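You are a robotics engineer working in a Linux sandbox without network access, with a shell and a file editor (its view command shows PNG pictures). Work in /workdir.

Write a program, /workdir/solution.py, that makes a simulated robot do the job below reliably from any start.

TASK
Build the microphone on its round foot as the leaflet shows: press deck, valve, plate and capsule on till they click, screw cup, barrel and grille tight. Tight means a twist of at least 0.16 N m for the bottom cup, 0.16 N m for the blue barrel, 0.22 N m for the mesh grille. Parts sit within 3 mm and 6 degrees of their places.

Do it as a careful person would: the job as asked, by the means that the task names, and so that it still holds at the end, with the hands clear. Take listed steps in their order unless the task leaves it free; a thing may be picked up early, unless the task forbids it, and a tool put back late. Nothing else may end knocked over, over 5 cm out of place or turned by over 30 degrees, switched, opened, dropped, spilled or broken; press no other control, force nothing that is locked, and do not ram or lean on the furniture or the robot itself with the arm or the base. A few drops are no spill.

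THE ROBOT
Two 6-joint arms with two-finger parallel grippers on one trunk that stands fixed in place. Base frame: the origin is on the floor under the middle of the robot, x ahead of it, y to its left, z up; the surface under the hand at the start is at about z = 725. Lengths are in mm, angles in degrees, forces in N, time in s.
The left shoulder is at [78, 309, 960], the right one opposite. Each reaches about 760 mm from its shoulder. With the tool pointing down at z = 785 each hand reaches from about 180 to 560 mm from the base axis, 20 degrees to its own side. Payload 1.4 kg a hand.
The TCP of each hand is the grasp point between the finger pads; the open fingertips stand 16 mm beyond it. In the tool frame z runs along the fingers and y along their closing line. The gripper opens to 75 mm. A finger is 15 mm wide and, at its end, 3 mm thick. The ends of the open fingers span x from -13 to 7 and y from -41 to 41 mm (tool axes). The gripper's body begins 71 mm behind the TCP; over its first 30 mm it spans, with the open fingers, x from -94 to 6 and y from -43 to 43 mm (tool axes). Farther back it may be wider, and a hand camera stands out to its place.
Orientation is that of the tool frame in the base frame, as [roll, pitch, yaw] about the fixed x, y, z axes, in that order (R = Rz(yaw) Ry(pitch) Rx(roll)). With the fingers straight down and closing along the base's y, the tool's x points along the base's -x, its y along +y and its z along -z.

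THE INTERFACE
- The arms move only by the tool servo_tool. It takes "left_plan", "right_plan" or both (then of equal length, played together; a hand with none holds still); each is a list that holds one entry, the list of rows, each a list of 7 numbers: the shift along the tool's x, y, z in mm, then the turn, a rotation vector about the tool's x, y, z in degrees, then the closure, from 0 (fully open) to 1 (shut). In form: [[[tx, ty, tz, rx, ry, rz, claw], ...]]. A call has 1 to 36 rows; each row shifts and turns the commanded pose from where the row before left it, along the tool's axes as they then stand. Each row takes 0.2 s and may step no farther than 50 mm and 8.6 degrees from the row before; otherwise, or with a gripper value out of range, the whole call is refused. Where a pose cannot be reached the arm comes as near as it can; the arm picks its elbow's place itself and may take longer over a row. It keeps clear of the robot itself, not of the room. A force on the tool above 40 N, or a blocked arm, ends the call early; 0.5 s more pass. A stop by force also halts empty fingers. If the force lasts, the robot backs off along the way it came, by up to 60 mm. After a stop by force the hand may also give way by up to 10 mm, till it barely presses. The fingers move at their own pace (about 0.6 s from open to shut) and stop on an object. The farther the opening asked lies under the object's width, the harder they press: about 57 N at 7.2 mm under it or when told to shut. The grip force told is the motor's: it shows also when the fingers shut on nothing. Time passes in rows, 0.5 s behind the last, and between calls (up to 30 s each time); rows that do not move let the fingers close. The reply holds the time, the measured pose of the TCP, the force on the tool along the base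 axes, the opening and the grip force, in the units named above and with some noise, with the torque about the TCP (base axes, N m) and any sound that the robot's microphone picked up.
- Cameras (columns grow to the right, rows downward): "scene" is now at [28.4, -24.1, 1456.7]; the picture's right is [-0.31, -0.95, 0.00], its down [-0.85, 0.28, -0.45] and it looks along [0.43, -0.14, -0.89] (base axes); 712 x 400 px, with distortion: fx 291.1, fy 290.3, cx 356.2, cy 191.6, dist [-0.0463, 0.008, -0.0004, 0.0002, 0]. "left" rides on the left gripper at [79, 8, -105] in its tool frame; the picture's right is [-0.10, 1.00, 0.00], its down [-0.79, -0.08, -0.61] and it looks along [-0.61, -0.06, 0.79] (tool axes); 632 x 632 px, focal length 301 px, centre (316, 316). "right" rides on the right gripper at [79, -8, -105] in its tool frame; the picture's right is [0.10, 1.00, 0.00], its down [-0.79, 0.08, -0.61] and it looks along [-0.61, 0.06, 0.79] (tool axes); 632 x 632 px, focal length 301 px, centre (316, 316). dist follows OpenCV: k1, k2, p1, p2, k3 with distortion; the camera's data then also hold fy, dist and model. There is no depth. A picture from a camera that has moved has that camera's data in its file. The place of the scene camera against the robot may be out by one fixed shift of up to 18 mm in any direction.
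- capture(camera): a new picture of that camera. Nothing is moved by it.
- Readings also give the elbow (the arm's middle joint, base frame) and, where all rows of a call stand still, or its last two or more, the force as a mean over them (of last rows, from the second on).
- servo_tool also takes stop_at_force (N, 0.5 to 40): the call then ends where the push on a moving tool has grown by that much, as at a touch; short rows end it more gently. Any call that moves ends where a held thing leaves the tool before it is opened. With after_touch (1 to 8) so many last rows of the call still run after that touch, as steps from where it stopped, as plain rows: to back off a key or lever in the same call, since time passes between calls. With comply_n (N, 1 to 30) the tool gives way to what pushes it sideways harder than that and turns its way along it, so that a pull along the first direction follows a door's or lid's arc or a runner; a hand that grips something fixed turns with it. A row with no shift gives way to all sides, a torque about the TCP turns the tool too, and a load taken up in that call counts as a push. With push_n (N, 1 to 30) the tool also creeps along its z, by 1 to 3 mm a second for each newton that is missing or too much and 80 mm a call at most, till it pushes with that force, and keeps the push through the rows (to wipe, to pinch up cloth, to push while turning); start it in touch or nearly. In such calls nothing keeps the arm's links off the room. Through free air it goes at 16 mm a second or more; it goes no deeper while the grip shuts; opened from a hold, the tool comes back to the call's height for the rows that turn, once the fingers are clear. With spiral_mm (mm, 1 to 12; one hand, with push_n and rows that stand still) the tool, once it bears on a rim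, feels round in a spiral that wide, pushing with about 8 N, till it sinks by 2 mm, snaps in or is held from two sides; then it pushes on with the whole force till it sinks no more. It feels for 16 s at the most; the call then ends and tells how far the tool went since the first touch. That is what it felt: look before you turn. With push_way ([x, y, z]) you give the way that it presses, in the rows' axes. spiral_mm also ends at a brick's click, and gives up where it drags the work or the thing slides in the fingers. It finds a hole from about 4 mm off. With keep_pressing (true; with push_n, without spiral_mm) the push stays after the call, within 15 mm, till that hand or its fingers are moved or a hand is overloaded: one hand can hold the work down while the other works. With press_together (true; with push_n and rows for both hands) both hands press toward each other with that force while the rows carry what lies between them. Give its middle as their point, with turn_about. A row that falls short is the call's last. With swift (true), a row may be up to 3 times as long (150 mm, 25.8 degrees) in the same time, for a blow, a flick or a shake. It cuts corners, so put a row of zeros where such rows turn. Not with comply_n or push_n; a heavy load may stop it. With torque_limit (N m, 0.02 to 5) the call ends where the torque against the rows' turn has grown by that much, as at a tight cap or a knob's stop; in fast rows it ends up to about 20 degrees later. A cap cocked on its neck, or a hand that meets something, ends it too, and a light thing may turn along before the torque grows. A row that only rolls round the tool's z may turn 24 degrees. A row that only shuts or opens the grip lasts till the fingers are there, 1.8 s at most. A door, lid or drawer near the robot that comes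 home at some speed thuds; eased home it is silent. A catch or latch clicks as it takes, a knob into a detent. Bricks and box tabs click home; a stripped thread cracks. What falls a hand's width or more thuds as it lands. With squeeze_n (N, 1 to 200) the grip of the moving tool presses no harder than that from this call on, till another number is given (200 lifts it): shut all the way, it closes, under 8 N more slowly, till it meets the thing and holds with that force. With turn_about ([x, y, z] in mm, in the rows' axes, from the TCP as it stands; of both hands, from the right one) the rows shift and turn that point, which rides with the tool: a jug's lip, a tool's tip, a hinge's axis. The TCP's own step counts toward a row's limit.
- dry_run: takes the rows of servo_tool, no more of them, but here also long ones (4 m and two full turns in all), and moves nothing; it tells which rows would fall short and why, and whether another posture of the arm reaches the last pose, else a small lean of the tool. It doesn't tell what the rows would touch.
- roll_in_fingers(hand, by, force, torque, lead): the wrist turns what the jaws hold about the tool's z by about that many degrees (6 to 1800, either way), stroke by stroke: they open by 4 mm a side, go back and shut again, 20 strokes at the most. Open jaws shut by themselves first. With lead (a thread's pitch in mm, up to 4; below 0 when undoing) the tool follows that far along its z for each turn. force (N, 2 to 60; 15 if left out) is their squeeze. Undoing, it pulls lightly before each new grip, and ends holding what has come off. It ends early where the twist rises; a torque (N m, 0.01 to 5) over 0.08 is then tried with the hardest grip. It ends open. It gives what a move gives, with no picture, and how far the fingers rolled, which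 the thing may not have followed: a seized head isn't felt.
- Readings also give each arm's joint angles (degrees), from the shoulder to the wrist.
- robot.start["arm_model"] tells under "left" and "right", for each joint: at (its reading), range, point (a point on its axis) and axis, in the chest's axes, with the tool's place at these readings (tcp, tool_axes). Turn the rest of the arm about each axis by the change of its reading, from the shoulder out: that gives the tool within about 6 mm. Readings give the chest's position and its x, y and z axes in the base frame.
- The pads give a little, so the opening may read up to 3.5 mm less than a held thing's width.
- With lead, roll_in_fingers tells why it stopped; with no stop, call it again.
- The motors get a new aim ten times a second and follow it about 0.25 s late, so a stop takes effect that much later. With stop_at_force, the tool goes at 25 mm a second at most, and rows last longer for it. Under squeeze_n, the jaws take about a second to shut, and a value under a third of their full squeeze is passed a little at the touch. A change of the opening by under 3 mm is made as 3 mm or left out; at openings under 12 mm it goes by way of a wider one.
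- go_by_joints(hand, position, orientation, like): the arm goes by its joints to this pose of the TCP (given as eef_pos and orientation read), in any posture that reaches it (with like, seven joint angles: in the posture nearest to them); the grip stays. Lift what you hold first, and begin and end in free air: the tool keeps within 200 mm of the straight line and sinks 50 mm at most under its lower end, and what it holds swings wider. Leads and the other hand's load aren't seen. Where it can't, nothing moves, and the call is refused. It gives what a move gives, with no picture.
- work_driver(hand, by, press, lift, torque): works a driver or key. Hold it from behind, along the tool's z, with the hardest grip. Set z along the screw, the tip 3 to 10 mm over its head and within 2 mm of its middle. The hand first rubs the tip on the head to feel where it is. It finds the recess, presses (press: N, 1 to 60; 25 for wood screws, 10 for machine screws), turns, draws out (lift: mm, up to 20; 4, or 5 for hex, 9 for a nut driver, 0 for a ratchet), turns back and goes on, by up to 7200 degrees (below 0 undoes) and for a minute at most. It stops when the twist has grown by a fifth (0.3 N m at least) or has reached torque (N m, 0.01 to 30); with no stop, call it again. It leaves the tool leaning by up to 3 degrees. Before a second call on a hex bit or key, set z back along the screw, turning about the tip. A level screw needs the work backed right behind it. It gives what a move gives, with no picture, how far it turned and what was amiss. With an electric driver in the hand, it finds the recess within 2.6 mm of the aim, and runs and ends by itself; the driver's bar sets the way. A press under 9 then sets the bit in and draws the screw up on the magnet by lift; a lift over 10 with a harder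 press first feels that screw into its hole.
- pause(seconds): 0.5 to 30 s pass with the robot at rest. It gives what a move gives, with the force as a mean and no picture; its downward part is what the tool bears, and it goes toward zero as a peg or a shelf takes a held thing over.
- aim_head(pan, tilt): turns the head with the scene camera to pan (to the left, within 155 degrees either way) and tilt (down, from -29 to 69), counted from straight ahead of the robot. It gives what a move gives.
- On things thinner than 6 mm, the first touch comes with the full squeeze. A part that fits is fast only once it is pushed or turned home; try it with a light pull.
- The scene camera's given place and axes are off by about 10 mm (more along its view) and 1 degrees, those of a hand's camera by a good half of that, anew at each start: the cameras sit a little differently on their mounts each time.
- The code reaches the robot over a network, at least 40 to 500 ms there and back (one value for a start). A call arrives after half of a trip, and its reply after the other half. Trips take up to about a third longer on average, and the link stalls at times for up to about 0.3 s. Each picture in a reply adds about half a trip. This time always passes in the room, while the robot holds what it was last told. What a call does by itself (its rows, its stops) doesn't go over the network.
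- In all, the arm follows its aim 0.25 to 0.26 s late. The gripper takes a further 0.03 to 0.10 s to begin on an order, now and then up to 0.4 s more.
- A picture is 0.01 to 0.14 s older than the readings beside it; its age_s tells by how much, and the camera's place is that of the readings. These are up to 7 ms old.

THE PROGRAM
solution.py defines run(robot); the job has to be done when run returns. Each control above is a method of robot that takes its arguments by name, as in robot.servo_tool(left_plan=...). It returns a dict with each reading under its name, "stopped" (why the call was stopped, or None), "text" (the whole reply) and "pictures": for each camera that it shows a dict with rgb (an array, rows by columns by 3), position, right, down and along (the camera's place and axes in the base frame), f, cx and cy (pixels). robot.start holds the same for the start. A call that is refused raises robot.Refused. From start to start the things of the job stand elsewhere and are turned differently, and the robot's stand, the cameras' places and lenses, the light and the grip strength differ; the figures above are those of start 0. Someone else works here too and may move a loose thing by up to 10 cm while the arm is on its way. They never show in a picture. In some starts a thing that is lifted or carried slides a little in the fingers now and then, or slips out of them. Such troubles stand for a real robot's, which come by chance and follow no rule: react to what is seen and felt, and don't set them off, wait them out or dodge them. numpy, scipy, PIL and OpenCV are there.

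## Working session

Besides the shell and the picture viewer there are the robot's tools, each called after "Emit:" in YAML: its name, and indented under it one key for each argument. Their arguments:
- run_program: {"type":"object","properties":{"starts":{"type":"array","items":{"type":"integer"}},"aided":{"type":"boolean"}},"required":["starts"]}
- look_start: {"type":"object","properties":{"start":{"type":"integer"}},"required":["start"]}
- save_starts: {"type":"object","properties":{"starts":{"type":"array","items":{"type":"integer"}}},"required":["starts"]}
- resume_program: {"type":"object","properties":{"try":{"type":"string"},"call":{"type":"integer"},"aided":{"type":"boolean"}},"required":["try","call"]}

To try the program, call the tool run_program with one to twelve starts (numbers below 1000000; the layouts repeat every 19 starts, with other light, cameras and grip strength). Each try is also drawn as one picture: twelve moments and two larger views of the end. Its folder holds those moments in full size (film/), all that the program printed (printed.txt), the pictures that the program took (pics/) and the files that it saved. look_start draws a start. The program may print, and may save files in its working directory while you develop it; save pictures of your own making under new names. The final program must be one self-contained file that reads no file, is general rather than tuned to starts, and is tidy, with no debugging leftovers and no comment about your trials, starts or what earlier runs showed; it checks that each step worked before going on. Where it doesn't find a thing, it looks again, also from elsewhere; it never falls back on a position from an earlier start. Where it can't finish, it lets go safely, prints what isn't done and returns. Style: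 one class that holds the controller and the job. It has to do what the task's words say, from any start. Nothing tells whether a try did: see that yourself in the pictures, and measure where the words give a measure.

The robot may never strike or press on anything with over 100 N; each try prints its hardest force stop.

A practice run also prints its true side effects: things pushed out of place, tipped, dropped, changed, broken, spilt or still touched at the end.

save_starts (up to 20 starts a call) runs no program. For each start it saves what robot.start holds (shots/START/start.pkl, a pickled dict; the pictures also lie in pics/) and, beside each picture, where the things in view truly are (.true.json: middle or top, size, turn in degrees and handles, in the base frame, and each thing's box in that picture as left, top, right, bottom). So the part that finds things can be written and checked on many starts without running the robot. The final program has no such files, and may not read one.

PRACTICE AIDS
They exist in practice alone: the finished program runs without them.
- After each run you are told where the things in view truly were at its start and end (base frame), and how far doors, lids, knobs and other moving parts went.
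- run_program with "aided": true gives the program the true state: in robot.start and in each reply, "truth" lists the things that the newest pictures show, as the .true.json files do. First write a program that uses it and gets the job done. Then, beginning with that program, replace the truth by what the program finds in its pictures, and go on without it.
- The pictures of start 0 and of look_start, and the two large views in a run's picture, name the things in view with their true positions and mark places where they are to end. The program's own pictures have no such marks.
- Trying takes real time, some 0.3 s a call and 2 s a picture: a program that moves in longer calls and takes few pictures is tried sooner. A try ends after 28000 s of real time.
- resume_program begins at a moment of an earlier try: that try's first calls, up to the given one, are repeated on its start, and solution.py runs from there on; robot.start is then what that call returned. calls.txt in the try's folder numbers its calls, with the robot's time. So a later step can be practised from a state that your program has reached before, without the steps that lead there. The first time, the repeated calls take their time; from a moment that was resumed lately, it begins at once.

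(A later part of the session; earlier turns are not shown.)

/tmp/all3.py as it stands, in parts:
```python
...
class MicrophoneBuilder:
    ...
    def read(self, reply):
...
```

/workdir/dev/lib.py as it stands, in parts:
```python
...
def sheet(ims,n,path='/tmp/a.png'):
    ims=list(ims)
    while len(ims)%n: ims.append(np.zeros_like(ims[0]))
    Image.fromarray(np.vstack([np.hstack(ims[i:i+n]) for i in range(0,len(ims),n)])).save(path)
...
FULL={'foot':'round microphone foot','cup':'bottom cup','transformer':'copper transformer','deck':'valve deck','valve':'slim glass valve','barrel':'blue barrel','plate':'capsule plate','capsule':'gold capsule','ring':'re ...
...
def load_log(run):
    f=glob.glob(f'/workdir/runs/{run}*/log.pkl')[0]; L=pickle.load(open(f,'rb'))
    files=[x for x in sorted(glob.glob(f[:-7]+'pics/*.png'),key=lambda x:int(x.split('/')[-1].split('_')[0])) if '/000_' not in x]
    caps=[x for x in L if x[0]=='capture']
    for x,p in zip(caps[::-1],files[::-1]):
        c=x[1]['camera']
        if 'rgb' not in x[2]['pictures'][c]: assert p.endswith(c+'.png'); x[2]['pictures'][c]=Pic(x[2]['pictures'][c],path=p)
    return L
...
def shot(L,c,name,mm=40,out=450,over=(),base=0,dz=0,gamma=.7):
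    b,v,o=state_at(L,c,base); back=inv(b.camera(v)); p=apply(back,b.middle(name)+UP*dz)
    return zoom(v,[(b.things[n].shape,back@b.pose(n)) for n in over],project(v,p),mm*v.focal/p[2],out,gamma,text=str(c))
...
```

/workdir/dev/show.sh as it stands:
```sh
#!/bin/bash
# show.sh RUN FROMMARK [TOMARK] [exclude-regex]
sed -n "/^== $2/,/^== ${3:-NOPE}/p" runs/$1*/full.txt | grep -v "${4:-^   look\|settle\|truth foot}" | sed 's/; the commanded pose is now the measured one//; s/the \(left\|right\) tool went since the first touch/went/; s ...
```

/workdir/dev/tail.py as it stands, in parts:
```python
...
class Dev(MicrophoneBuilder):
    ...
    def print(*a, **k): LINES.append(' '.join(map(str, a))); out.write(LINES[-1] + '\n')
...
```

```bash
cd /workdir; W=210 dev/show.sh 022_start87 grille_held 'trouble' 'settle\|truth foot\|pre-wig' | head -14;  W=210 dev/show.sh 022_start77 grille_held 'trouble' 'settle\|truth foot\|pre-wig' | head -12; cat > /tmp/c7.py <<'E'
exec(open('/workdir/dev/lib.py').read())
ims=[]
for s,c0,ks in ((87,790,(0,1,2,3)),(77,626,(4,5,6,7))):
    L=load_log(f'022_start{s}')
    caps=[i for i in range(c0+1,c0+90) if L[i][0]=='capture']
    for k in ks:
        ims.append(shot(L,caps[k],'grille',70,350,over=('grille','plate','barrel'),dz=-15))
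        T={t['name']:t for t in L[caps[k]][2].get('truth',[])}
        print(s,caps[k],[(n,T[FULL[n]]['centre'],T[FULL[n]]['tilt']) for n in ('grille','plate','barrel') if FULL[n] in T])
    del L
sheet(ims,4)
E
OMP_NUM_THREADS=1 python /tmp/c7.py
```

```text
== grille_held call 790 t 1461.2
 watch right True 0.7s dist 191 slope 13 bearing 82 q [13.27 22.68 23.87 41.42 40.49 2.24]
 look 795 l left 0.88/5/0.0 stand 0.86/23/1.4 winds 0.85/1/1.0 foot 0.93/1/0.5 cup 0.73/8/0.2 barre 0.69/11/0.3 plate 0.41/5/0.3 ring 0.65/28/0.0! grill 0.48/2/0.3
 SLIDE grille [-2.29 -0.09 3.63] [-1.5 9.52 -0.01]
 look 796 r right 0.91/0/0.0 stand 0.86/7/1.7 rack 0.62/1/0.4 foot 0.73/1/0.3 cup 0.89/0/0.0 barre 0.68/6/0.1 plate 0.82/2/0.2 capsu 0.74/10/0.1 ring 0.60/2/0.2 grill 0.71/29/0.0! grill 0.71/2/4.3
 look 798 l left 0.81/5/0.0 foot 0.93/3/0.8 cup 0.63/3/0.1 barre 0.64/7/0.3 plate 0.57/5/0.3 capsu 0.55/2/0.2 ring 0.71/3/0.1 grill 0.47/4/0.7
 SLIDE grille [ 29.76 -24.43 -0.56] [-2.11 -0.44 0.1 ]
 look 799 r right 0.91/0/0.0 stand 0.85/2/0.1 rack 0.63/0/0.0 foot 0.73/0/0.1 cup 0.88/0/0.0 barre 0.68/7/0.1 plate 0.81/2/0.0 capsu 0.72/5/0.0 ring 0.60/1/0.1 grill 0.78/62/0.0! grill 0.35/7/38.5
 ! 801 servo_tool 1483.6 {'left hand out of reach, approached as far as the arm can': 'row 1 (row 1: joint 4 at its end (1 is at the shoulder); short by 8.0 mm and 3.0 degrees)'}
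 SLIDE foot [-2.21 -4.6 -1.44] [ 0.08 -0.43 0. ]
 look 803 l left 0.72/5/0.0 foot 0.90/54/0.0! foot 0.91/1/5.3 cup 0.57/4/0.6 barre 0.61/10/0.2 plate 0.45/15/1.1 capsu 0.33/12/0.5 ring 0.58/15/0.5 grill 0.09/8/0.0!
 SLIDE foot [ 1.52 3.95 -0.06] [ 0.04 -0.02 0. ]
 look 804 r right 0.92/0/0.0 stand 0.83/1/0.1 rack 0.65/0/0.0 foot 0.74/45/0.0! foot 0.73/1/4.2 cup 0.85/0/0.0 barre 0.68/8/0.3 plate 0.73/2/0.1 capsu 0.45/20/0.6 ring 0.59/1/0.1 grill 0.21/3/0.0!
 rel dipped grille [26.8 3.47 28.27] tilt [-3.31 0.47] t 1491.4 F [-2.1 0.3 1.7] [0.04, 0.03, 0.03] w 45.6
== grille_held call 626 t 1162.4
 watch left True 1.6s dist 230 slope 20 bearing -83 q [ -6.95 31.37 46.39 26.36 -68.29 -57.76]
 look 631 l left 0.91/3/0.0 foot 0.77/5/2.0 cup 0.78/0/0.1 barre 0.69/3/0.4 plate 0.70/2/0.4 ring 0.62/1/0.3 grill 0.52/6/1.5
 look 632 r right 0.80/12/0.0 rack 0.13/13/0.0! winds 0.88/1/0.7 foot 0.92/1/0.6 cup 0.56/2/0.2 barre 0.59/30/0.0! plate 0.53/6/0.6 ring 0.53/7/0.2 grill 0.33/7/0.6
 look 634 l left 0.91/3/0.0 foot 0.78/2/0.2 cup 0.78/0/0.0 barre 0.71/1/0.1 plate 0.71/1/0.1 ring 0.66/1/0.1 grill 0.20/12/0.0!
 look 635 r right 0.80/11/0.0 rack 0.12/22/0.0! winds 0.87/1/0.2 foot 0.92/1/0.2 cup 0.57/9/0.2 barre 0.59/20/0.5 plate 0.54/3/0.2 ring 0.56/3/0.2 grill 0.33/5/0.1
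 look 637 l left 0.92/3/0.0 foot 0.79/1/0.1 cup 0.77/1/0.0 barre 0.70/2/0.1 plate 0.66/6/0.1 ring 0.62/1/0.1 grill 0.31/11/1.2
 look 638 r right 0.77/11/0.0 rack 0.11/24/0.0! winds 0.85/3/1.1 foot 0.90/3/0.5 cup 0.63/3/0.1 barre 0.56/7/0.3 ring 0.38/12/0.2 grill 0.32/4/0.1
 rel dipped grille [-0.69 0.35 19.34] tilt [-0.64 0.04] t 1193.3 F [-2.3 -1.7 2.8] [0.01, 0.0, -0.01] w 45.2
 rel wiggled grille [-2.75 -0.71 19.04] tilt [0.93 0.03] t 1200.9 F [0.3 0.7 6.5] [0.0, -0.01, -0.01] w 45.2
 look 649 l left 0.92/3/0.0 foot 0.79/1/0.1 cup 0.79/0/0.0 barre 0.70/2/0.1 plate 0.79/1/0.0 ring 0.65/0/0.0 grill 0.28/11/0.0!
 look 650 r right 0.81/10/0.0 rack 0.12/26/0.0! winds 0.82/1/0.3 foot 0.87/5/0.5 cup 0.61/3/0.1 barre 0.56/40/0.0! ring 0.35/10/0.2 grill 0.34/1/0.2
87 795 [('grille', [283.0, -29.0, 985.0], 6), ('plate', [282.0, -28.0, 897.0], 0), ('barrel', [282.0, -28.0, 837.0], 0)]
87 796 [('grille', [283.0, -29.0, 985.0], 6), ('plate', [282.0, -28.0, 897.0], 0), ('barrel', [282.0, -28.0, 837.0], 0)]
87 798 [('grille', [282.0, -27.0, 977.0], 3), ('plate', [282.0, -28.0, 897.0], 0), ('barrel', [282.0, -28.0, 837.0], 0)]
87 799 [('grille', [282.0, -27.0, 977.0], 3), ('plate', [282.0, -28.0, 897.0], 0), ('barrel', [282.0, -28.0, 837.0], 0)]
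77 637 [('grille', [278.0, -28.0, 933.0], 106), ('plate', [282.0, -28.0, 897.0], 0), ('barrel', [282.0, -28.0, 837.0], 0)]
77 638 [('grille', [277.0, -28.0, 933.0], 106), ('plate', [282.0, -28.0, 897.0], 0), ('barrel', [282.0, -28.0, 837.0], 0)]
77 649 [('grille', [275.0, -28.0, 931.0], 104), ('plate', [282.0, -28.0, 897.0], 0), ('barrel', [282.0, -28.0, 837.0], 0)]
77 650 [('grille', [275.0, -28.0, 931.0], 104), ('plate', [282.0, -28.0, 897.0], 0), ('barrel', [282.0, -28.0, 837.0], 0)]
```

```bash
cd /workdir; ls src dev runs | head -120; wc -l src/*
```

```text
dev:
ba.py
base0.py
base1.py
build.py
ed.py
exp1.py
fake.py
lib.py
off.py
p_head.py
resurvey.py
shapes.py
show.sh
tail.py
vis.py
viz.py

runs:
002_start0
003_start0
004_start0
005_start0
006_start0
007_start0
008_start0
008_start12
008_start3
008_start7
009_start1
009_start10
009_start11
009_start13
009_start14
009_start15
009_start2
009_start4
009_start5
009_start6
009_start8
009_start9
010_start0
010_start13
010_start5
010_start8
011_start16
011_start17
011_start18
012_start16
012_start17
012_start18
013_start16
013_start17
014_start0
014_start12
014_start17
014_start6
015_start0
015_start11
015_start14
015_start5
015_start6
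015_start8
016_start3
016_start8
017_start19
017_start24
017_start27
017_start31
018_start31
019_start19
019_start24
019_start27
019_start31
020_start38
020_start41
020_start42
020_start43
020_start46
020_start50
021_start58
021_start59
021_start63
021_start64
021_start66
021_start67
021_start68
021_start70
021_start71
021_start72
021_start73
021_start74
022_start76
022_start77
022_start78
022_start79
022_start80
022_start81
022_start82
022_start83
022_start84
022_start85
022_start86
022_start87

src:
a_geo.py
b_solid.py
c_parts.py
d_vision.py
e_search.py
m_est.py
m_find.py
n_move.py
o_plan.py
p_hand.py
r_job.py
z_run.py
   218 src/a_geo.py
   111 src/b_solid.py
   132 src/c_parts.py
   151 src/d_vision.py
    88 src/e_search.py
   246 src/m_est.py
   133 src/m_find.py
   214 src/n_move.py
   119 src/o_plan.py
   405 src/p_hand.py
   180 src/r_job.py
     4 src/z_run.py
  2001 total
```

```bash
cd /workdir; cat src/a_geo.py src/c_parts.py
```

```text
"""Builds the valve microphone on its round foot, as the leaflet shows.

The hand cameras find the parts by fitting edge models of them. The same fits feed a Kalman filter
that learns how far the arms and cameras truly are from their readings. Grasps and paths are
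searched against the same models. Lengths are in mm, angles in degrees, forces in N.
"""
import re
from contextlib import suppress
from functools import lru_cache
from types import SimpleNamespace as Record

import cv2
import numpy as np
from scipy.spatial import ConvexHull
from scipy.spatial.transform import Rotation

HANDS = ("left", "right")
OTHER = {"left": "right", "right": "left"}
UP = np.array([0.0, 0.0, 1.0])
DOWN = np.diag([-1.0, 1.0, -1.0])
RAD = np.pi / 180
TABLE_Z = 725.0


# ---------------------------------------------------------------- geometry

def length(v):
    return np.linalg.norm(v, axis=-1)


def unit(v):
    return v / (length(v)[..., None] + 1e-12)


def skew(v):
    return np.array([[0, -v[2], v[1]], [v[2], 0, -v[0]], [-v[1], v[0], 0]])


def turn(axis, degrees):
    K = skew(np.eye(3)["xyz".index(axis)] if isinstance(axis, str) else unit(axis))
    angle = np.asarray(degrees, float)[..., None, None] * RAD
    return np.eye(3) + np.sin(angle) * K + (1 - np.cos(angle)) * (K @ K)


def frame(R=np.eye(3), p=(0, 0, 0)):
    T = np.zeros(np.broadcast_shapes(np.shape(R)[:-2], np.shape(p)[:-1]) + (4, 4))
    T[..., :3, :3], T[..., :3, 3], T[..., 3, 3] = R, p, 1
    return T


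def rise(height):
    return frame(p=np.multiply.outer(height, UP))


def spin(degrees):
    return frame(turn("z", degrees))


def inv(T):
    back = np.swapaxes(T[..., :3, :3], -1, -2)
    return frame(back, -(back @ T[..., :3, 3:])[..., 0])


def apply(T, points):
    if np.ndim(points) == 1:
        return T[..., :3, :3] @ points + T[..., :3, 3]
    return points @ np.swapaxes(T[..., :3, :3], -1, -2) + T[..., None, :3, 3]


def nudge(x):
    """The pose change given by a shift and a rotation vector."""
    return frame(cv2.Rodrigues(np.array(x[3:6], float))[0], x[:3])


def gap(T0, T1):
    """The shift and rotation vector, in base axes, that lead from T0 to T1."""
    return np.r_[T1[:3, 3] - T0[:3, 3], Rotation.from_matrix(T1[:3, :3] @ T0[:3, :3].T).as_rotvec()]


def blend(T0, T1, share):
    d = np.multiply.outer(share, gap(T0, T1))
    return frame(Rotation.from_rotvec(d[..., 3:]).as_matrix() @ T0[:3, :3], T0[:3, 3] + d[..., :3])


def adjoint(T):
    """Takes a small motion given in the frame T to the outer frame."""
    R = T[:3, :3]
    return np.block([[R, skew(T[:3, 3]) @ R], [np.zeros((3, 3)), R]])


def lean(a, b=UP):
    return np.degrees(np.arccos(np.clip((unit(a) * unit(b)).sum(-1), -1, 1)))


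def swing(a, b):
    """The smallest rotation that takes direction a to direction b."""
    return turn(np.cross(a, b) + [1e-9, 0, 0], lean(a, b))


def heading(v):
    return np.degrees(np.arctan2(v[..., 1], v[..., 0]))


def spread(shift, angle):
    """A pose covariance from the standard deviations of its shifts and angles."""
    return np.diag(np.r_[np.broadcast_to(shift, 3), np.broadcast_to(angle, 3) * RAD] ** 2)


# ---------------------------------------------------------------- the arms

SHOULDERS = {"left": np.array([60.0, 300, 960]), "right": np.array([60.0, -300, 960])}
LINKS = np.array([(0, 0, 0), (20, 0, 0), (0, 0, 264), (245, 0, 60), (74, 0, 0), (0, 0, 0)], float)
AXES = "zyyyzx"
FLANGE = frame(turn("y", 90), (166.3, 0, -44))
LIMITS = np.array([(-140, -88, -60, -88, -88, -118), (140, 118, 85, 88, 88, 118)], float)
BACKLASH = np.array([0.17, 0.06, 0.02, 0.04, 0.07, 0.05])
FRICTION = np.array([0.36, 0.88, 0.78, 0.5, 0.52, 0.5]) + BACKLASH
SAG = np.array([0, 0.04, 0.06, 0.35, 0.35, 0])
JERKINESS = np.array([0.9, 1.2, 1.8, 0, 0, 0])
STIFFNESS = np.array([80, 80, 80, 10, 10, 10]) * 1000 * RAD
DRIFT = spread(0.5, 0.12)
MOUNTS = {"left": nudge(np.r_[79, 8, -105, np.radians([-28.43, -31.37, 91.83])]),
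          "right": nudge(np.r_[79, -8, -105, np.radians([-30.58, -27.78, 81.13])])}


def link_frames(hand, q):
    """The frames of the six links and of the tool."""
    frames = [frame(p=SHOULDERS[hand])]
    for i, axis in enumerate(AXES):
        frames.append(frames[-1] @ frame(turn(axis, q[..., i]), LINKS[i]))
    return frames[1:] + [frames[-1] @ FLANGE]


def forward(hand, q):
    return link_frames(hand, q)[-1]


def inverse(hand, T, reach=1):
    """The joint angles for a tool pose; NaN where it is out of reach."""
    W = T @ inv(FLANGE)
    wrist = W[..., :3, 3] - SHOULDERS[hand]
    R = turn("z", -heading(wrist)) @ W[..., :3, :3]
    pitch = np.arctan2(-R[..., 2, 0], R[..., 0, 0])
    out = length(wrist[..., :2]) - LINKS[1, 0] - LINKS[4, 0] * np.cos(pitch)
    up = wrist[..., 2] + LINKS[4, 0] * np.sin(pitch)
    upper, fore = length(LINKS[2:4])
    bend = (out ** 2 + up ** 2 - upper ** 2 - fore ** 2) / (2 * upper * fore)
    bend = np.arccos(np.where(np.abs(bend) < reach, np.clip(bend, -1, 1), np.nan))
    shoulder = np.arctan2(out, up) - np.arctan2(fore * np.sin(bend), upper + fore * np.cos(bend))
    elbow = bend - np.arctan2(LINKS[3, 0], LINKS[3, 2])
    return np.degrees(np.stack([heading(wrist) * RAD, shoulder, elbow, pitch - shoulder - elbow,
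                                np.arcsin(np.clip(R[..., 1, 0], -1, 1)),
                                np.arctan2(-R[..., 1, 2], R[..., 1, 1])], -1))


def twists(hand, q):
    """The tool's motion about the base origin for one radian of each joint, joint by joint."""
    frames = link_frames(hand, q)
    axes = np.stack([T[..., :3, "xyz".index(a)] for T, a in zip(frames, AXES)], -2)
    points = np.stack([T[..., :3, 3] for T in frames[:6]], -2)
    return np.concatenate([np.cross(points, axes), axes], -1)


def joint_torques(hand, q, point, force):
    """The torques, in N mm, with which the joints exert a force at a point given in tool axes."""
    moment = np.cross(apply(forward(hand, q), np.asarray(point, float)), force)
    wrench = np.concatenate(np.broadcast_arrays(force, moment), -1)
    return (twists(hand, q) @ wrench[..., None])[..., 0]


def wrist_bend(hand, q, point, force):
    """How many degrees the wrist gives when the tool bears down with a force at a point."""
    return np.abs(joint_torques(hand, q, point, force * UP) / STIFFNESS)[..., 3:].max(-1)


def sag_levers(hand, q):
    """The lever of the hand's own weight about each joint, in units of 100 mm."""
    return joint_torques(hand, q, (-35, 0, -90), -UP) / 100


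def joint_room(q):
    """How many degrees the joints are from their nearest limit."""
    return np.nan_to_num(np.minimum(q - LIMITS[0], LIMITS[1] - q).min(-1), nan=-90)


def tool_pose(hand, point, yaw=0, tilt=0):
    """A tool pose that is yawed from the line to the shoulder, then tilted forward from straight down."""
    away = heading(np.asarray(point, float) - SHOULDERS[hand])
    return frame(turn("z", away + yaw) @ turn("y", -np.asarray(tilt)) @ DOWN, point)


def fill(corners, step):
    """Postures along straight joint moves between the corners."""
    pieces = [np.linspace(a, b, int(np.abs(b - a).max() / step) + 2)[1:] for a, b in zip(corners, corners[1:])]
    return np.vstack([corners[0], *pieces])


def paced(hand, path, step):
    """One posture of a path for each row: about a step apart, with a soft start and stop."""
    moves = length(np.diff(forward(hand, path)[:, :3, 3], axis=0))
    turns = np.diff(path, axis=0) @ [[1, 0, 0], [0, 1, 0], [0, 1, 0], [0, 1, 0], [0, 0, 1], [-1, 0, 0]]
    effort = np.maximum(np.maximum(moves / step, length(turns) / 7.5), np.abs(np.diff(path, axis=0)).max(1) / 9)
    gone = np.cumsum(np.r_[0, effort + 1e-6])
    speeds = np.r_[0.5, np.ones(int(gone[-1])), 0.5, 0.2]
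    return np.c_[[np.interp(np.cumsum(speeds) / speeds.sum() * gone[-1], gone, joint) for joint in path.T]].T


REST = {hand: inverse(hand, tool_pose(hand, (300, SHOULDERS[hand][1] * 1.25, 960), tilt=5)) for hand in HANDS}
ARMS_APART = 35
WORK_ROOM = 105
HEADROOM = 15
STROKE = 150
PITCH = 1.5
TWIST = 0.5
FOOT_WEIGHT = 13
PECKS = [(0, 0, 0)] * 3 + [(1.5, 0, 0), (-1.5, 0, 0), (0, 1.5, 0), (0, -1.5, 0)]
SURVEY = [(280, 320), (480, 280), (550, 200), (420, 140), (310, 190), (260, 240)]


# ---------------------------------------------------------------- the things of the job

ROUND = ("foot", "cup", "transformer", "valve", "barrel", "plate", "ring", "grille", "windscreen", "stand")

SHAPES = {
    "board": [box((-150, 150), (-340, 340), (11.9, 12), crease=0, step=6),
              box((-150, 150), (-340, 340), (0, 11.9), shows=False, step=60)],
    "foot": [lathe([(0, 0), (60, 0), (62, 2, 0), (62, 7, .5), (52.3, 14.3, .3), (8, 19.7, .2), (8, 34.8, .2),
                    (12.6, 34.8), (12.6, 40.4), (4.6, 40.4, .3), (4.6, 47.5, .3), (3.5, 49), (0, 49)])],
    "cup": [lathe([(0, 0), (16, 0), (23.5, 5.3), (23.5, 18), (19.8, 18, .5), (19.8, 27, .3), (19.3, 28),
                   (15.4, 28), (14.7, 27, .3), (14.7, 18), (0, 18)])],
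    "transformer": [lathe([(0, 0), (13.2, 0), (13.9, .8, 0), (13.9, 12.1), (13.9, 18.3), (13.9, 21, .3),
                           (13, 22, .5), (0, 22)])],
    "deck": [lathe([(0, 0), (18.4, 0, 0), (19.4, 1.3), (19.4, 15.5), (0, 15.5)]),
             lathe([(5.3, 15.5, 0), (9.2, 15.5), (9.2, 22, .6), (5.5, 22)], frame(p=(0, -6.3, 0))),
             *(convex([(s * x, 10 + t * y, z) for x in (8.2, 14.2)
                       for y, z in ((1.1, 15.5), (3.4, 15.5), (3.4, 29.3), (2.9, 29.3), (1.1, 26.1))], crease=.3)
               for s in (-1, 1) for t in (-1, 1))],
    "valve": [lathe([(0, 6), (7.2, 6, .5), (9, 8, 0), (9, 36, 0), (7.3, 40, 0), (4, 41.7, 0), (1.6, 42.2, 0),
                     (1.2, 45, 0), (0, 45)], clear=True),
              lathe([(0, 13.5), (7.2, 13.5), (7.2, 14.4), (5.9, 14.4, .3), (5.9, 31.2, .3), (7.2, 31.2),
                     (7.2, 32.1), (0, 32.1)]),
              lathe([(0, 36.3), (7.2, 36.3), (7.2, 40, 0), (5, 40.8, 0), (0, 41.2)]),
              lathe([(0, 0), (5, 0), (5, 13.5), (0, 13.5)], clear=True, shows=False)],
    "card": [box((-12.1, 12.1), (-.9, .9), (0, 60), crease=.6), box((-5, 5), (-4.1, 4.1), (17, 26.5), crease=.5)],
    "barrel": [lathe([(21.5, 0), (23.5, 0), (23.5, 3.1), (23.5, 5.2), (23.5, 84), (23.5, 86), (23.5, 90.5),
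                      (20.5, 90.5), (19.7, 108), (16.7, 108), (16.7, 100), (21.5, 88)])],
    "plate": [lathe([(0, 0), (15.1, 0), (15.1, 5.6), (19.4, 5.6), (19.4, 14.5), (2.7, 14.5), (2.7, 21.5, .5),
                     (2, 23, .5), (0, 23)])],
    "capsule": [lathe([(3.4, 0), (8.8, 0), (8.8, 10.6), (3.4, 10.6)]),
                lathe([(0, -5), (14.9, -5), (14.9, 5), (0, 5)], frame(turn("x", 90), (0, 0, 25)))],
    "ring": [lathe([(22, 0), (24.4, 0), (24.9, .6, 0), (24.9, 8.4, .3), (24.4, 9, .5), (22, 9, .5),
                    (21.3, 8.4, .3), (21.3, .6, 0)])],
    "grille": [lathe([(21.6, 0), (23.5, 0), (23.5, 12.4), (23.2, 52.4), (23.5, 56), (20.9, 59.9, 0),
                      (13.9, 64.2, 0), (6, 65.7, 0), (0, 66), (0, 12.7), (21.6, 12.7)])],
    "windscreen": [lathe([(23, 0), (28.1, 0), (30, 4, 0), (30, 41.2, 0), (27.25, 49), (18, 51.9, 0), (9, 53.5, 0),
                          (0, 54), (0, 45), (23, 45)])],
    "rack": [box((-16, 16), (s * 1.1, s * 9.1), (0, 12)) for s in (-1, 1)],
    "stand": [lathe([(5.3, 0), (14, 0), (14, 8), (5.3, 8)])],
}


def part(width, grips, slant, on=None, seat=(0, 0, 0), rims=(0,), over=0, joint="drop", push=0, top=None,
         squeeze=200, give=0):
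    """How a part is handled.

    grips: height on its axis and tool z of the pinch, best first. slant: the most that the tool may stand
    off its axis. seat: its place in the frame of the part that it goes on. rims, over: how far above the
    seat it has to get past a rim, and is clear of the work. push: the force that takes it home. top: where
    fingertips press on it, and their opening. give: how far a soft part is squeezed."""
    return Record(**locals(), entry=rims[0], thread=4.6 * (joint == "screw"))


PARTS = {
    "foot": part(25.2, [(37.6, 3)], 50),
    "cup": part(47, [(12, 8), (13, 10.5)], 0, "foot", (0, 0, 40.4), [8.6], 9, "screw"),
    "transformer": part(27.8, [(17, 11), (19, 11), (12, 8)], 40, "cup", (0, 0, 18), [10], 10),
    "deck": part(38.8, [(10.5, 10.5), (11.5, 11.5)], 25, "cup", (0, 0, 28), [12], 12, "click", 26, (0, -6.3, 22, 11)),
    "valve": part(17.8, [(30.5, 7), (28.5, 10), (28.5, 11.7), (35, 9), (22, 9), (16, 9)], 70, "deck", (0, -6.3, 17), [6], 13,
                  "click", 16, (0, 0, 42, 4), squeeze=40),
    "card": part(1.6, [(54, 8)], 20, "deck", (0, 10, 15.5), [13.8], 46),
    "barrel": part(47, [(76, 2), (66, 2), (54, 2)], 0, "cup", (0, 0, 18), [39.3, 25.3], 86, "screw"),
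    "plate": part(38.8, [(12.5, 12.5), (11.5, 11.5)], 15, "barrel", (0, 0, 102.4), [5.6], 6, "click", 24, (0, 0, 14.5, 14)),
    "capsule": part(29.8, [(25, 7), (25, 11.5), (25, 13.5)], 90, "plate", (0, 0, 14.5), [8.5], 9, "click", 21, (0, 0, 39.9, 0)),
    "ring": part(49.8, [(5.5, 12), (7, 12.5), (8, 13)], 25, "barrel", (0, 0, 90.5), [26.4], 67),
    "grille": part(47, [(30, 3), (40, 3)], 0, "barrel", (0, 0, 99.5), [17.4], 58, "screw"),
    "windscreen": part(60, [(30, 3), (38, 6)], 20, "grille", (0, 0, 21), [36], 45, "push", 8, (0, 0, 54, 10), give=8),
}

# Sections of a finger: tool z, far and near tool x, thickness.
FINGERTIP = np.array([0, 0, 16.0])
FINGER = [(16, -5.95, 5.95, 2.76), (-11.1, -26.2, 6.2, 7.5), (-45, -47.3, 7.1, 21.1)]


@lru_cache(maxsize=64)
def gripper(width):
    """The fingers at an opening, and what else of the hand can hide things."""
    bodies = [convex([(x, side * (width / 2 + y), z) for z, far, near, thick in FINGER[k:k + 2]
                      for x, y in ((far, 0), (near, 0), (near, thick), (far, thick / 3))], crease=0)
              for side in (-1, 1) for k in (0, 1)]
    for body in bodies:
        body.edges = body.edges[(np.abs(body.edges[:, 5]) > 0.1) | (body.edges[:, 2] > 15)]
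    roots = [box((-80, 10), (s * width / 2, s * (width / 2 + 26)), (-72, -44), shows=False) for s in (-1, 1)]
    return bodies + roots + [box((-94, 10), (-48, 48), (-200, -54), shows=False)]


# Balls that cover a finger (x, y from its pad, z, radius) and the rest of the hand, camera included.
FINGER_BALLS = np.array([(x, r, z, r) for z, far, r in ((14.6, -5.5, 1.4), (9, -9, 2), (2, -14, 2.6), (-8, -20, 3.6),
                                                        (-22, -29, 6), (-38, -42, 9), (-56, -78, 12))
                         for x in np.linspace(far, 6.5 - r, 3 + (z < -50))])
HAND_BALLS = np.array([*((x, y, -86, 18) for x in (-78, -44, -10) for y in (-28, 0, 28)),
                       *((x, 0, -64, 9) for x in (-72, -48, -24, -2)),
                       (-44, 0, -120, 39), (-44, 0, -166, 48), (84, 0, -111, 21), (50, 0, -128, 9), (15, 0, -143, 9)])
ARM_BALLS = [(1, (0, 0, 130), 36), (2, (0, 0, 0), 55), (2, (80, 0, 55), 42), (2, (160, 0, 60), 46),
             (3, (0, 0, 0), 57), (3, (70, 0, 60), 58)]

# What stands around the board: the robot's platform, mast and shoulders, the leaflet, and the clutter on both sides.
SURROUNDINGS = [box((-200, 190), (-420, 420), (600, 905)), box((-60, 50), (-45, 45), (895, 1500)),
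                *(lathe([(0, -65), (70, -65), (70, 40), (0, 40)], frame(p=SHOULDERS[hand])) for hand in HANDS),
                box((745, 900), (-400, 400), (600, 1050)), box((330, 760), (350, 700), (600, 800)),
                box((330, 760), (-700, -392), (600, 756))]


def body_points(body):
    """Points spread over a body's surface."""
    if body.planes is not None:
        return body.edges[:, :3]
    angle, r, z = body.rings[:, :3].T
    sides = apply(spin(np.arange(0, 360, 45)), np.insert(body.sides[::3, :2], 1, 0, 1))
    return apply(body.pose, np.vstack([np.c_[r * np.cos(angle), r * np.sin(angle), z], *sides]))


@lru_cache(maxsize=None)
def model_of(name):
    """A thing's shape, points on its surface and on its hull, and a ball that holds it."""
    points = np.vstack([body_points(body) for body in SHAPES[name]])
    middle = (points.min(0) + points.max(0)) / 2
    ways = unit(np.random.default_rng(0).normal(size=(150, 3)))
    skin = points[np.unique(np.round(points / 6), axis=0, return_index=True)[1]]
    return Record(shape=SHAPES[name], middle=middle, radius=length(points - middle).max(), height=points[:, 2].max(),
                  skin=skin, hull=np.r_[points[np.unique((points @ ways.T).argmax(0))], skin[::len(skin) // 60 + 1]])


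def shape_distance(shape, points, limit):
    """The distances of points from a shape, as far as they are under the limit."""
    result = np.full(points.shape[:-1], float(limit))
    for body in shape:
        near = ((points - body.middle) ** 2).sum(-1) < (body.radius + limit) ** 2
        result[near] = np.minimum(result[near], body_distance(body, points[near]))
    return result
```

```bash
cd /workdir; cat src/p_hand.py | head -330
```

```text
    # ------------------------------------------------------------ taking and putting down

    def look(self, hand, *names):
        """Takes a picture, and learns from the named things and those near by."""
        view = self.photograph(hand)
        eye = self.camera(view)[:3, 3]
        self.observe(view, hand)
        others = [n for n, t in self.things.items() if n not in (*names, "board") and not (t.lost or t.holder)]
        for name in sorted(others, key=lambda n: length(self.middle(n) - eye))[:3]:
            self.observe(view, name, least=0.45)
        for name in names:
            self.observe(view, name)
            if self.things[name].holder != "foot":
                self.mind_slide(view, name)
            elif name == "deck" and name not in self.fitted and lean(eye - self.middle(name)) < 55:
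                self.check_guides(view)
        return view

    def mind_slide(self, view, name):
        """Follows a thing that fits the view clearly better some way off its estimate."""
        doubt = self.slide_doubt(name, 4, 8)
        fit = self.compare(view, name, doubt)
        if fit and fit.score > view.found.get(name, 0.3) + 0.08:
            self.add_doubt(name, doubt + np.outer(fit.x, fit.x))
            self.observe(view, name)

    def slide_doubt(self, name, shift, angle):
        """The covariance of a slide of a thing on its support, or between the fingers."""
        thing = self.things[name]
        if thing.holder not in HANDS:
            return level_spread(self.pose(name), thing.middle, [shift, shift, 0], [0, 0, angle])
        to_thing = adjoint(inv(thing.pose))
        return to_thing @ spread(shift * np.array([1, 0.1, 1]), angle * np.array([0.2, 1, 0.3])) @ to_thing.T

    def loosen(self, name, shift, angle):
        self.add_doubt(name, self.slide_doubt(name, shift, angle))

    def sight(self, hand, name):
        """Measures a thing from near by; False if it turns out to lie quite otherwise than thought."""
        thing = self.things[name]
        self.loosen(name, 2 * (not thing.holder), 2)
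        view = self.look(hand, name)
        if thing.holder:
            return True
        moved = self.reconsider(view, name)
        if name not in view.found:
            self.lose(name, "isn't where it was")
        return not (name == "valve" and self.check_pins(view) or moved)

    def lose(self, name, why):
        """Gives up the estimate of a thing, which has to be sought anew."""
        self.set_thing(name, self.pose(name), spread(30, 30))
        self.things[name].lost = True
        raise RuntimeError(f"the {name} {why}")

    def approach(self, name, pick):
        """Comes close over a thing; False if that shows that the pick doesn't suit."""
        hand = pick.hand
        self.travel(hand, self.joints_for(hand, rise(55) @ self.pose(name) @ pick.grasp), pick.opening)
        if not self.sight(hand, name):
            return False
        self.line(hand, rise(20) @ self.pose(name) @ pick.grasp)
        return self.sight(hand, name)

    def pinch(self, name, pick):
        hand, arm, part = pick.hand, self.arms[pick.hand], PARTS[name]
        self.line(hand, rise(5) @ self.pose(name) @ pick.grasp, step=12)
        self.settle(hand, rise(4) @ self.pose(name) @ pick.grasp, 2, tries=2)
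        self.line(hand, self.pose(name) @ pick.grasp, step=4)
        self.settle(hand, self.pose(name) @ pick.grasp, 1)
        off = gap(np.eye(4), inv(self.tool(hand)) @ self.pose(name) @ pick.grasp)
        self.handled.add(name)
        width = self.grip(hand, (part.width - part.give) * (part.give > 0), part.squeeze)
        if not part.width - part.give - 5 < width < part.width + 3:
            self.let_go(hand, pick.opening)
            self.lose(name, "isn't between the fingers")
        arm.taken_from = self.pose(name)
        self.set_thing(name, nudge(off * [1, 0, 1, 0, 1, 0]) @ inv(pick.grasp), np.zeros((6, 6)), hand)
        self.loosen(name, 1.2, 2)
        arm.held, arm.held_width, arm.load_point = name, width, np.zeros(3)

    def take(self, name, pick):
        self.pinch(name, pick)
        self.line(pick.hand, rise(55) @ self.tool(pick.hand))
        if not self.check_hold(pick.hand):
            raise RuntimeError(f"the {name} doesn't lie right in the fingers")

    def check_hold(self, hand):
        """Measures how the held thing lies between the fingers; False if it isn't to be made out."""
        name = self.arms[hand].held
        for shift, angle in ((0.5, 1), (4, 10)):
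            self.loosen(name, shift, angle)
            if name in self.look(hand, name).found:
                return True
        return False

    def lean_on(self, hand, force, q=None):
        """Sets the downward force of the held part or fingertips, from a posture or else from where the arm is."""
        arm = self.arms[hand]
        arm.load, arm.load_point = -force, self.things[arm.held].pose[:3, 3] if arm.held else FINGERTIP
        arm.way = np.sign(joint_torques(hand, arm.q, arm.load_point, -force * UP)) * [0, 1, 1, 0, 0, 0]
        change = (arm.motors if q is None else q) + self.lead(hand, arm.q, arm.way) - arm.aim
        n = int(np.abs(change).max() / 2) + 1
        return self.send(hand, [arm.aim + change * (k + 1) / n for k in range(n)])

    def let_go(self, hand, opening, height=45):
        """Opens the fingers and lifts them clear."""
        self.arms[hand].held, self.arms[hand].load = None, 0
        self.grip(hand, opening)
        self.line(hand, rise(height) @ self.tool(hand))

    def put_down(self, name, pose):
        hand, thing = self.things[name].holder, self.things[name]
        self.travel(hand, self.joints_for(hand, rise(40) @ pose @ inv(thing.pose)))
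        self.check_hold(hand)
        if self.line(hand, rise(8) @ pose @ inv(thing.pose), step=8, stop_at_force=20):
            self.settle(hand, rise(7) @ pose @ inv(thing.pose), 2.5, tries=2)
            self.line(hand, rise(-4) @ pose @ inv(thing.pose), step=5)
        self.leave(name, pose)

    def leave(self, name, pose, doubt=2):
        """Lets go of a thing that has come to rest on the table about as meant."""
        hand, thing = self.things[name].holder, self.things[name]
        rest = frame(p=(self.middle(name) - apply(pose, thing.middle)) * [1, 1, 0]) @ pose
        self.set_thing(name, rest, level_spread(rest, thing.middle, [doubt, doubt, 0.1], [0.1, 0.1, 3]))
        self.let_go(hand, min(75, PARTS[name].width + 16))
        self.sight(hand, name)

    # ------------------------------------------------------------ fitting parts

    def watch(self, hand, target, work):
        """Puts an idle hand where its camera sees a point from the side, clear of the other arm's postures."""
        arm, worker = self.arms[hand], OTHER[hand]
        toward = heading(target - SHOULDERS[hand])
        q = np.random.default_rng(0).uniform([toward - 70, -50, -30, -60, -75, -105], [toward + 70, 60, 75, 78, 75, 105],
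                                             (40000, 6))
        q = np.vstack([arm.q, q[joint_room(q) > 8]])
        cameras = self.base(hand) @ forward(hand, q + arm.errors[1]) @ MOUNTS[hand]
        rays, own_ray = target - cameras[:, :3, 3], target - apply(self.tool(worker, work[0]), MOUNTS[worker][:3, 3])
        aside = lean(rays, cameras[:, :3, 2])
        cost = (length(rays) / 15 + (np.abs(lean(rays) - 100) - 10).clip(0) / 4 + np.abs(q - arm.q).max(1) / 25
                + 6 * np.cos((heading(rays) - heading(own_ray)) * RAD) ** 2 + (aside - 25).clip(0) / 3)
        cost[0] -= 3
        order = np.flatnonzero((aside < 38) & (length(rays) < 400) & (length(rays) > 150))
        order = order[np.argsort(cost[order])]
        for group in np.array_split(order, len(order) // 60 + 1):
            group = group[self.apart(hand, q[group], work) > ARMS_APART]
            for k in group[self.clearance(hand, q[group], 75) > 25]:
                eye = cameras[k, :3, 3]
                probes = target + 28 * unit((eye - target) * [1, 1, 0]) + np.outer([-15, 0, 12], UP)
                hands = (inv(self.tool(hand, q[k])), 75), (inv(self.tool(worker, work[0])), self.arms[worker].width)
                if not any(hidden(gripper(width), apply(T, probes), apply(T, eye)).any() for T, width in hands):
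                    with suppress(RuntimeError):
                        return k == 0 or self.travel(hand, q[k], 75)
        return self.travel(hand, REST[hand], 75)

    def look_at_work(self, *names):
        """Measures the stack and parts at it with both cameras; gives the best score of all that was seen."""
        first, second = (self.look(hand, *self.fitted, *names).found for hand in HANDS)
        return {name: max(first.get(name, 0), second.get(name, 0)) for name in {*first, *second}}

    def seat(self, name):
        """The seat that is nearest to the part's present pose."""
        seats = self.seats(name)
        seat = seats[(seats[:, :3, 0] @ self.pose(name)[:3, 0]).argmax()]
        return seat if name == "card" else seat @ spin(heading((inv(seat) @ self.pose(name))[:3, 0]))

    def tool_at_seat(self, name, height):
        return self.seat(name) @ rise(height) @ inv(self.things[name].pose)

    def work_postures(self, name):
        """The easiest seat for the held part, and the arm's postures over it, on it, pressing and turning."""
        part, hand, grasp = PARTS[name], self.things[name].holder, inv(self.things[name].pose)
        seats, strains = self.seats(name), self.seat_strain(name, hand, grasp, -3)
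        for reach in range(STROKE // 10 if part.joint == "screw" else 0, -1, -1):
            costs = np.max([np.roll(strains, k) for k in range(reach + 1)], 0)
            if costs.min() < np.inf:
                seat = seats[costs.argmin()]
                q = self.joints_for(hand, seat @ rise(np.array([part.entry + 4, part.over + HEADROOM, 0])) @ grasp)
                on = self.joints_for(hand, seats[strains < np.inf][::2] @ grasp) if reach else q[2:]
                pressing = on + joint_torques(hand, on, inv(grasp)[:3, 3], -max(part.push + 2, 14) * UP) / STIFFNESS
                return seat, np.r_[q, on, pressing]
        raise RuntimeError(f"the {hand} hand can't reach the seat of the {name}")

    def offset(self, name):
        """How far a part is from its seat."""
        return self.pose(name)[:3, 3] - self.seat(name)[:3, 3]

    def is_in(self, name, rim):
        """Whether a part has got past a rim of its fit; the valve stands safely only once it has clicked."""
        if name == "valve" or PARTS[name].on not in self.fitted:
            return self.fast
        return length(self.offset(name)[:2]) < 4.5 and self.offset(name)[2] < rim - 2.5

    def bring(self, name):
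        """Brings the held part over its seat, with the other hand's camera looking on."""
        part, thing, hand = PARTS[name], self.things[name], self.things[name].holder
        seat, work = self.work_postures(name)
        self.travel(hand, work[1])
        self.watch(OTHER[hand], apply(seat, UP * part.entry), work)
        self.get_in_step(hand)
        self.loosen(name, 0.5, 1)
        self.loosen("foot", 1, 0)
        found = self.look_at_work(name)
        if not any(fitted in found for fitted in self.fitted[:2]):
            self.lose("foot", "isn't where it was")
        if name not in found and not self.check_hold(hand):
            raise RuntimeError(f"the {name} doesn't lie right in the fingers")
        if part.over > part.entry + 8:
            self.line(hand, self.tool_at_seat(name, part.over + 5))
            self.look_at_work(name)
            self.settle(hand, self.tool_at_seat(name, part.over + 4), 1, thing.pose[:3, 3])

    def enter(self, name, rim):
        """Lowers the held part past a rim; where it comes down on that, it is lifted and tried a little aside."""
        part, thing, hand = PARTS[name], self.things[name], self.things[name].holder
        forces, depth = ((4, 9, 13, 17, 20), -2) if name == "valve" else ((4, 9)[:1 + (part.push > 0)], rim - 2.5)
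        for shift in PECKS:
            self.line(hand, self.tool_at_seat(name, rim + 5), step=10)
            self.look_at_work(name)
            self.dip(hand, frame(p=shift) @ self.tool_at_seat(name, rim), thing.pose[:3, 3], 2.5)
            if self.is_in(name, rim) or length((self.offset(name) - shift)[:2]) < 2:
                self.line(hand, self.tool_at_seat(name, rim - 7), step=3)
                for force in forces:
                    if not self.fast and self.offset(name)[2] > depth and self.can_bear(hand, force):
                        self.lean_on(hand, force)
                        self.wiggle(hand)
                self.loosen(name, 1, 2)
                self.look_at_work(name)
                if self.fast or self.is_in(name, rim):
                    return
                self.lean_on(hand, 0)
            self.line(hand, self.tool_at_seat(name, rim + 8), step=10)
            self.look_at_work(name)
        raise RuntimeError(f"the {name} doesn't go in")

    def can_bear(self, hand, force):
        """Whether the wrist can press with a force; where it gives too far, it counts as blocked."""
        arm = self.arms[hand]
        return wrist_bend(hand, arm.q, self.things[arm.held].pose[:3, 3] if arm.held else FINGERTIP, force) < 14.5

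    def wiggle(self, hand):
        """Rocks the wrist gently all round."""
        arm, angles = self.arms[hand], np.arange(16) * np.pi / 4
        middle = arm.aim - self.lead(hand, arm.q, arm.way) + self.lead(hand, arm.q, arm.way * [1, 1, 1, 0, 0, 1])
        circle = np.c_[np.zeros((16, 3)), np.cos(angles), 1.2 * np.sin(angles), 0 * angles]
        arm.way = arm.way * [1, 1, 1, 0, 0, 1]
        self.send(hand, [*(middle + circle * np.sin(np.linspace(0.6, 2.6, 16))[:, None] * 1.5), middle], still=1)

    def lower(self, name):
        """Slides a part that has entered down as far as it goes without force; the card's guides don't centre it."""
        thing, hand = self.things[name], self.things[name].holder
        if name == "card":
            self.line(hand, self.tool_at_seat(name, 4), step=6)
            self.look_at_work(name)
            self.dip(hand, self.tool_at_seat(name, 0), thing.pose[:3, 3], 1.5)
        else:
            self.line(hand, self.tool_at_seat(name, min(PARTS[name].thread, self.offset(name)[2] - 1)), step=6)
            self.lean_on(hand, 4)
            self.wiggle(hand)

    def press(self, hand, name, grasp, most):
        """Presses harder and harder, square to the seat, till the part clicks or the force is the most."""
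        for force in range(10, most + 1, 4):
            square = self.seat(name) @ grasp
            q = self.joints_for(hand, rise(self.tool(hand)[2, 3] - square[2, 3]) @ square)
            if self.fast or not (self.can_bear(hand, force) and self.lean_on(hand, force, q)):
                break

    def press_on_top(self, name):
        """Presses a part that lies loose in its fit home with the fingertips."""
        *point, opening = PARTS[name].top
        grasps = frame(p=point) @ spin(np.arange(0, 360, 15)) @ frame(DOWN) @ frame(p=-FINGERTIP)

        def top():
            return self.seat(name) @ rise(max(self.offset(name)[2], 0))
        costs = np.array([self.strain(hand, top() @ grasps, opening, (4, 12, 25), (name,) * (name != "deck")) for hand in HANDS])
        if costs.min() == np.inf:
            raise RuntimeError(f"no hand gets over the {name}")
        hand, grasp = HANDS[costs.min(1).argmin()], grasps[costs.min(0).argmin()]
        self.travel(OTHER[hand], REST[OTHER[hand]], 75)
        self.travel(hand, self.joints_for(hand, rise(25) @ top() @ grasp), opening)
        self.look(hand, *self.fitted, name)
        self.line(hand, rise(7) @ top() @ grasp, step=10)
        self.look(hand, *self.fitted, name)
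        self.dip(hand, top() @ grasp, FINGERTIP, 2.5)
        self.press(hand, name, grasp, PARTS[name].push + 10)
        self.lean_on(hand, 0)
        self.line(hand, rise(25) @ self.tool(hand))
        self.stack(name, top(), spread([0.7, 0.7, PARTS[name].entry / 3], [1.5, 1.5, 3]))
        self.grip(hand, 75)
        self.look(hand, *self.fitted, name)

    def arc(self, name, way, height):
        """Postures that carry the held part's grasp round its axis, for a stroke or as far as the arm goes."""
        hand = self.things[name].holder
        poses = self.seat(name) @ spin(way * np.r_[2, np.arange(7.5, STROKE + 1, 7.5)]) @ rise(height)
        path = self.joints_for(hand, poses @ inv(self.things[name].pose))
        free = ((joint_room(path) > 5) & (self.clearance(hand, path, 60, self.fitted) > -3)
                & (self.apart(hand, path, self.arms[OTHER[hand]].q) > ARMS_APART - 20))
        return path[np.minimum.accumulate(np.r_[True, free[1:]])]

    def screw(self, name):
        """Turns the held part stroke by stroke; where the twist rises, it is tightened in a fresh grip."""
        part, hand = PARTS[name], self.things[name].holder
        height, limit = min(self.offset(name)[2], part.thread), 0.33
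        for _ in range(30):
            self.lean_on(hand, 9)
            start = self.tool(hand)
            free = self.follow(hand, self.arc(name, -1, self.offset(name)[2]), still=1, torque_limit=limit)
            turned = (heading((inv(start) @ self.tool(hand))[:3, 0]) + 90) % 360 - 90
            self.stroke_done(name, turned)
            height = max(height - PITCH * turned / 360, 0)
            self.lean_on(hand, 0)
            if self.offset(name)[2] > part.thread + 4:
                raise RuntimeError(f"the {name} isn't down on its thread")
            self.grip(hand, part.width + 12)
            if not free:
                self.get_in_step(hand)
                self.loosen("foot", 2, 0)
                self.look_at_work()
            back = self.arc(name, 1, height)[:None if free or height > 1 else 4]
            self.follow(hand, back, still=2)
            self.settle(hand, self.tool(hand, back[-1]), 1.2, tries=3)
            self.grip(hand, 0)
            if not free:
                self.fast, limit = self.tighten(hand), min(limit + 0.04, TWIST)
                if self.fast:
                    return
```

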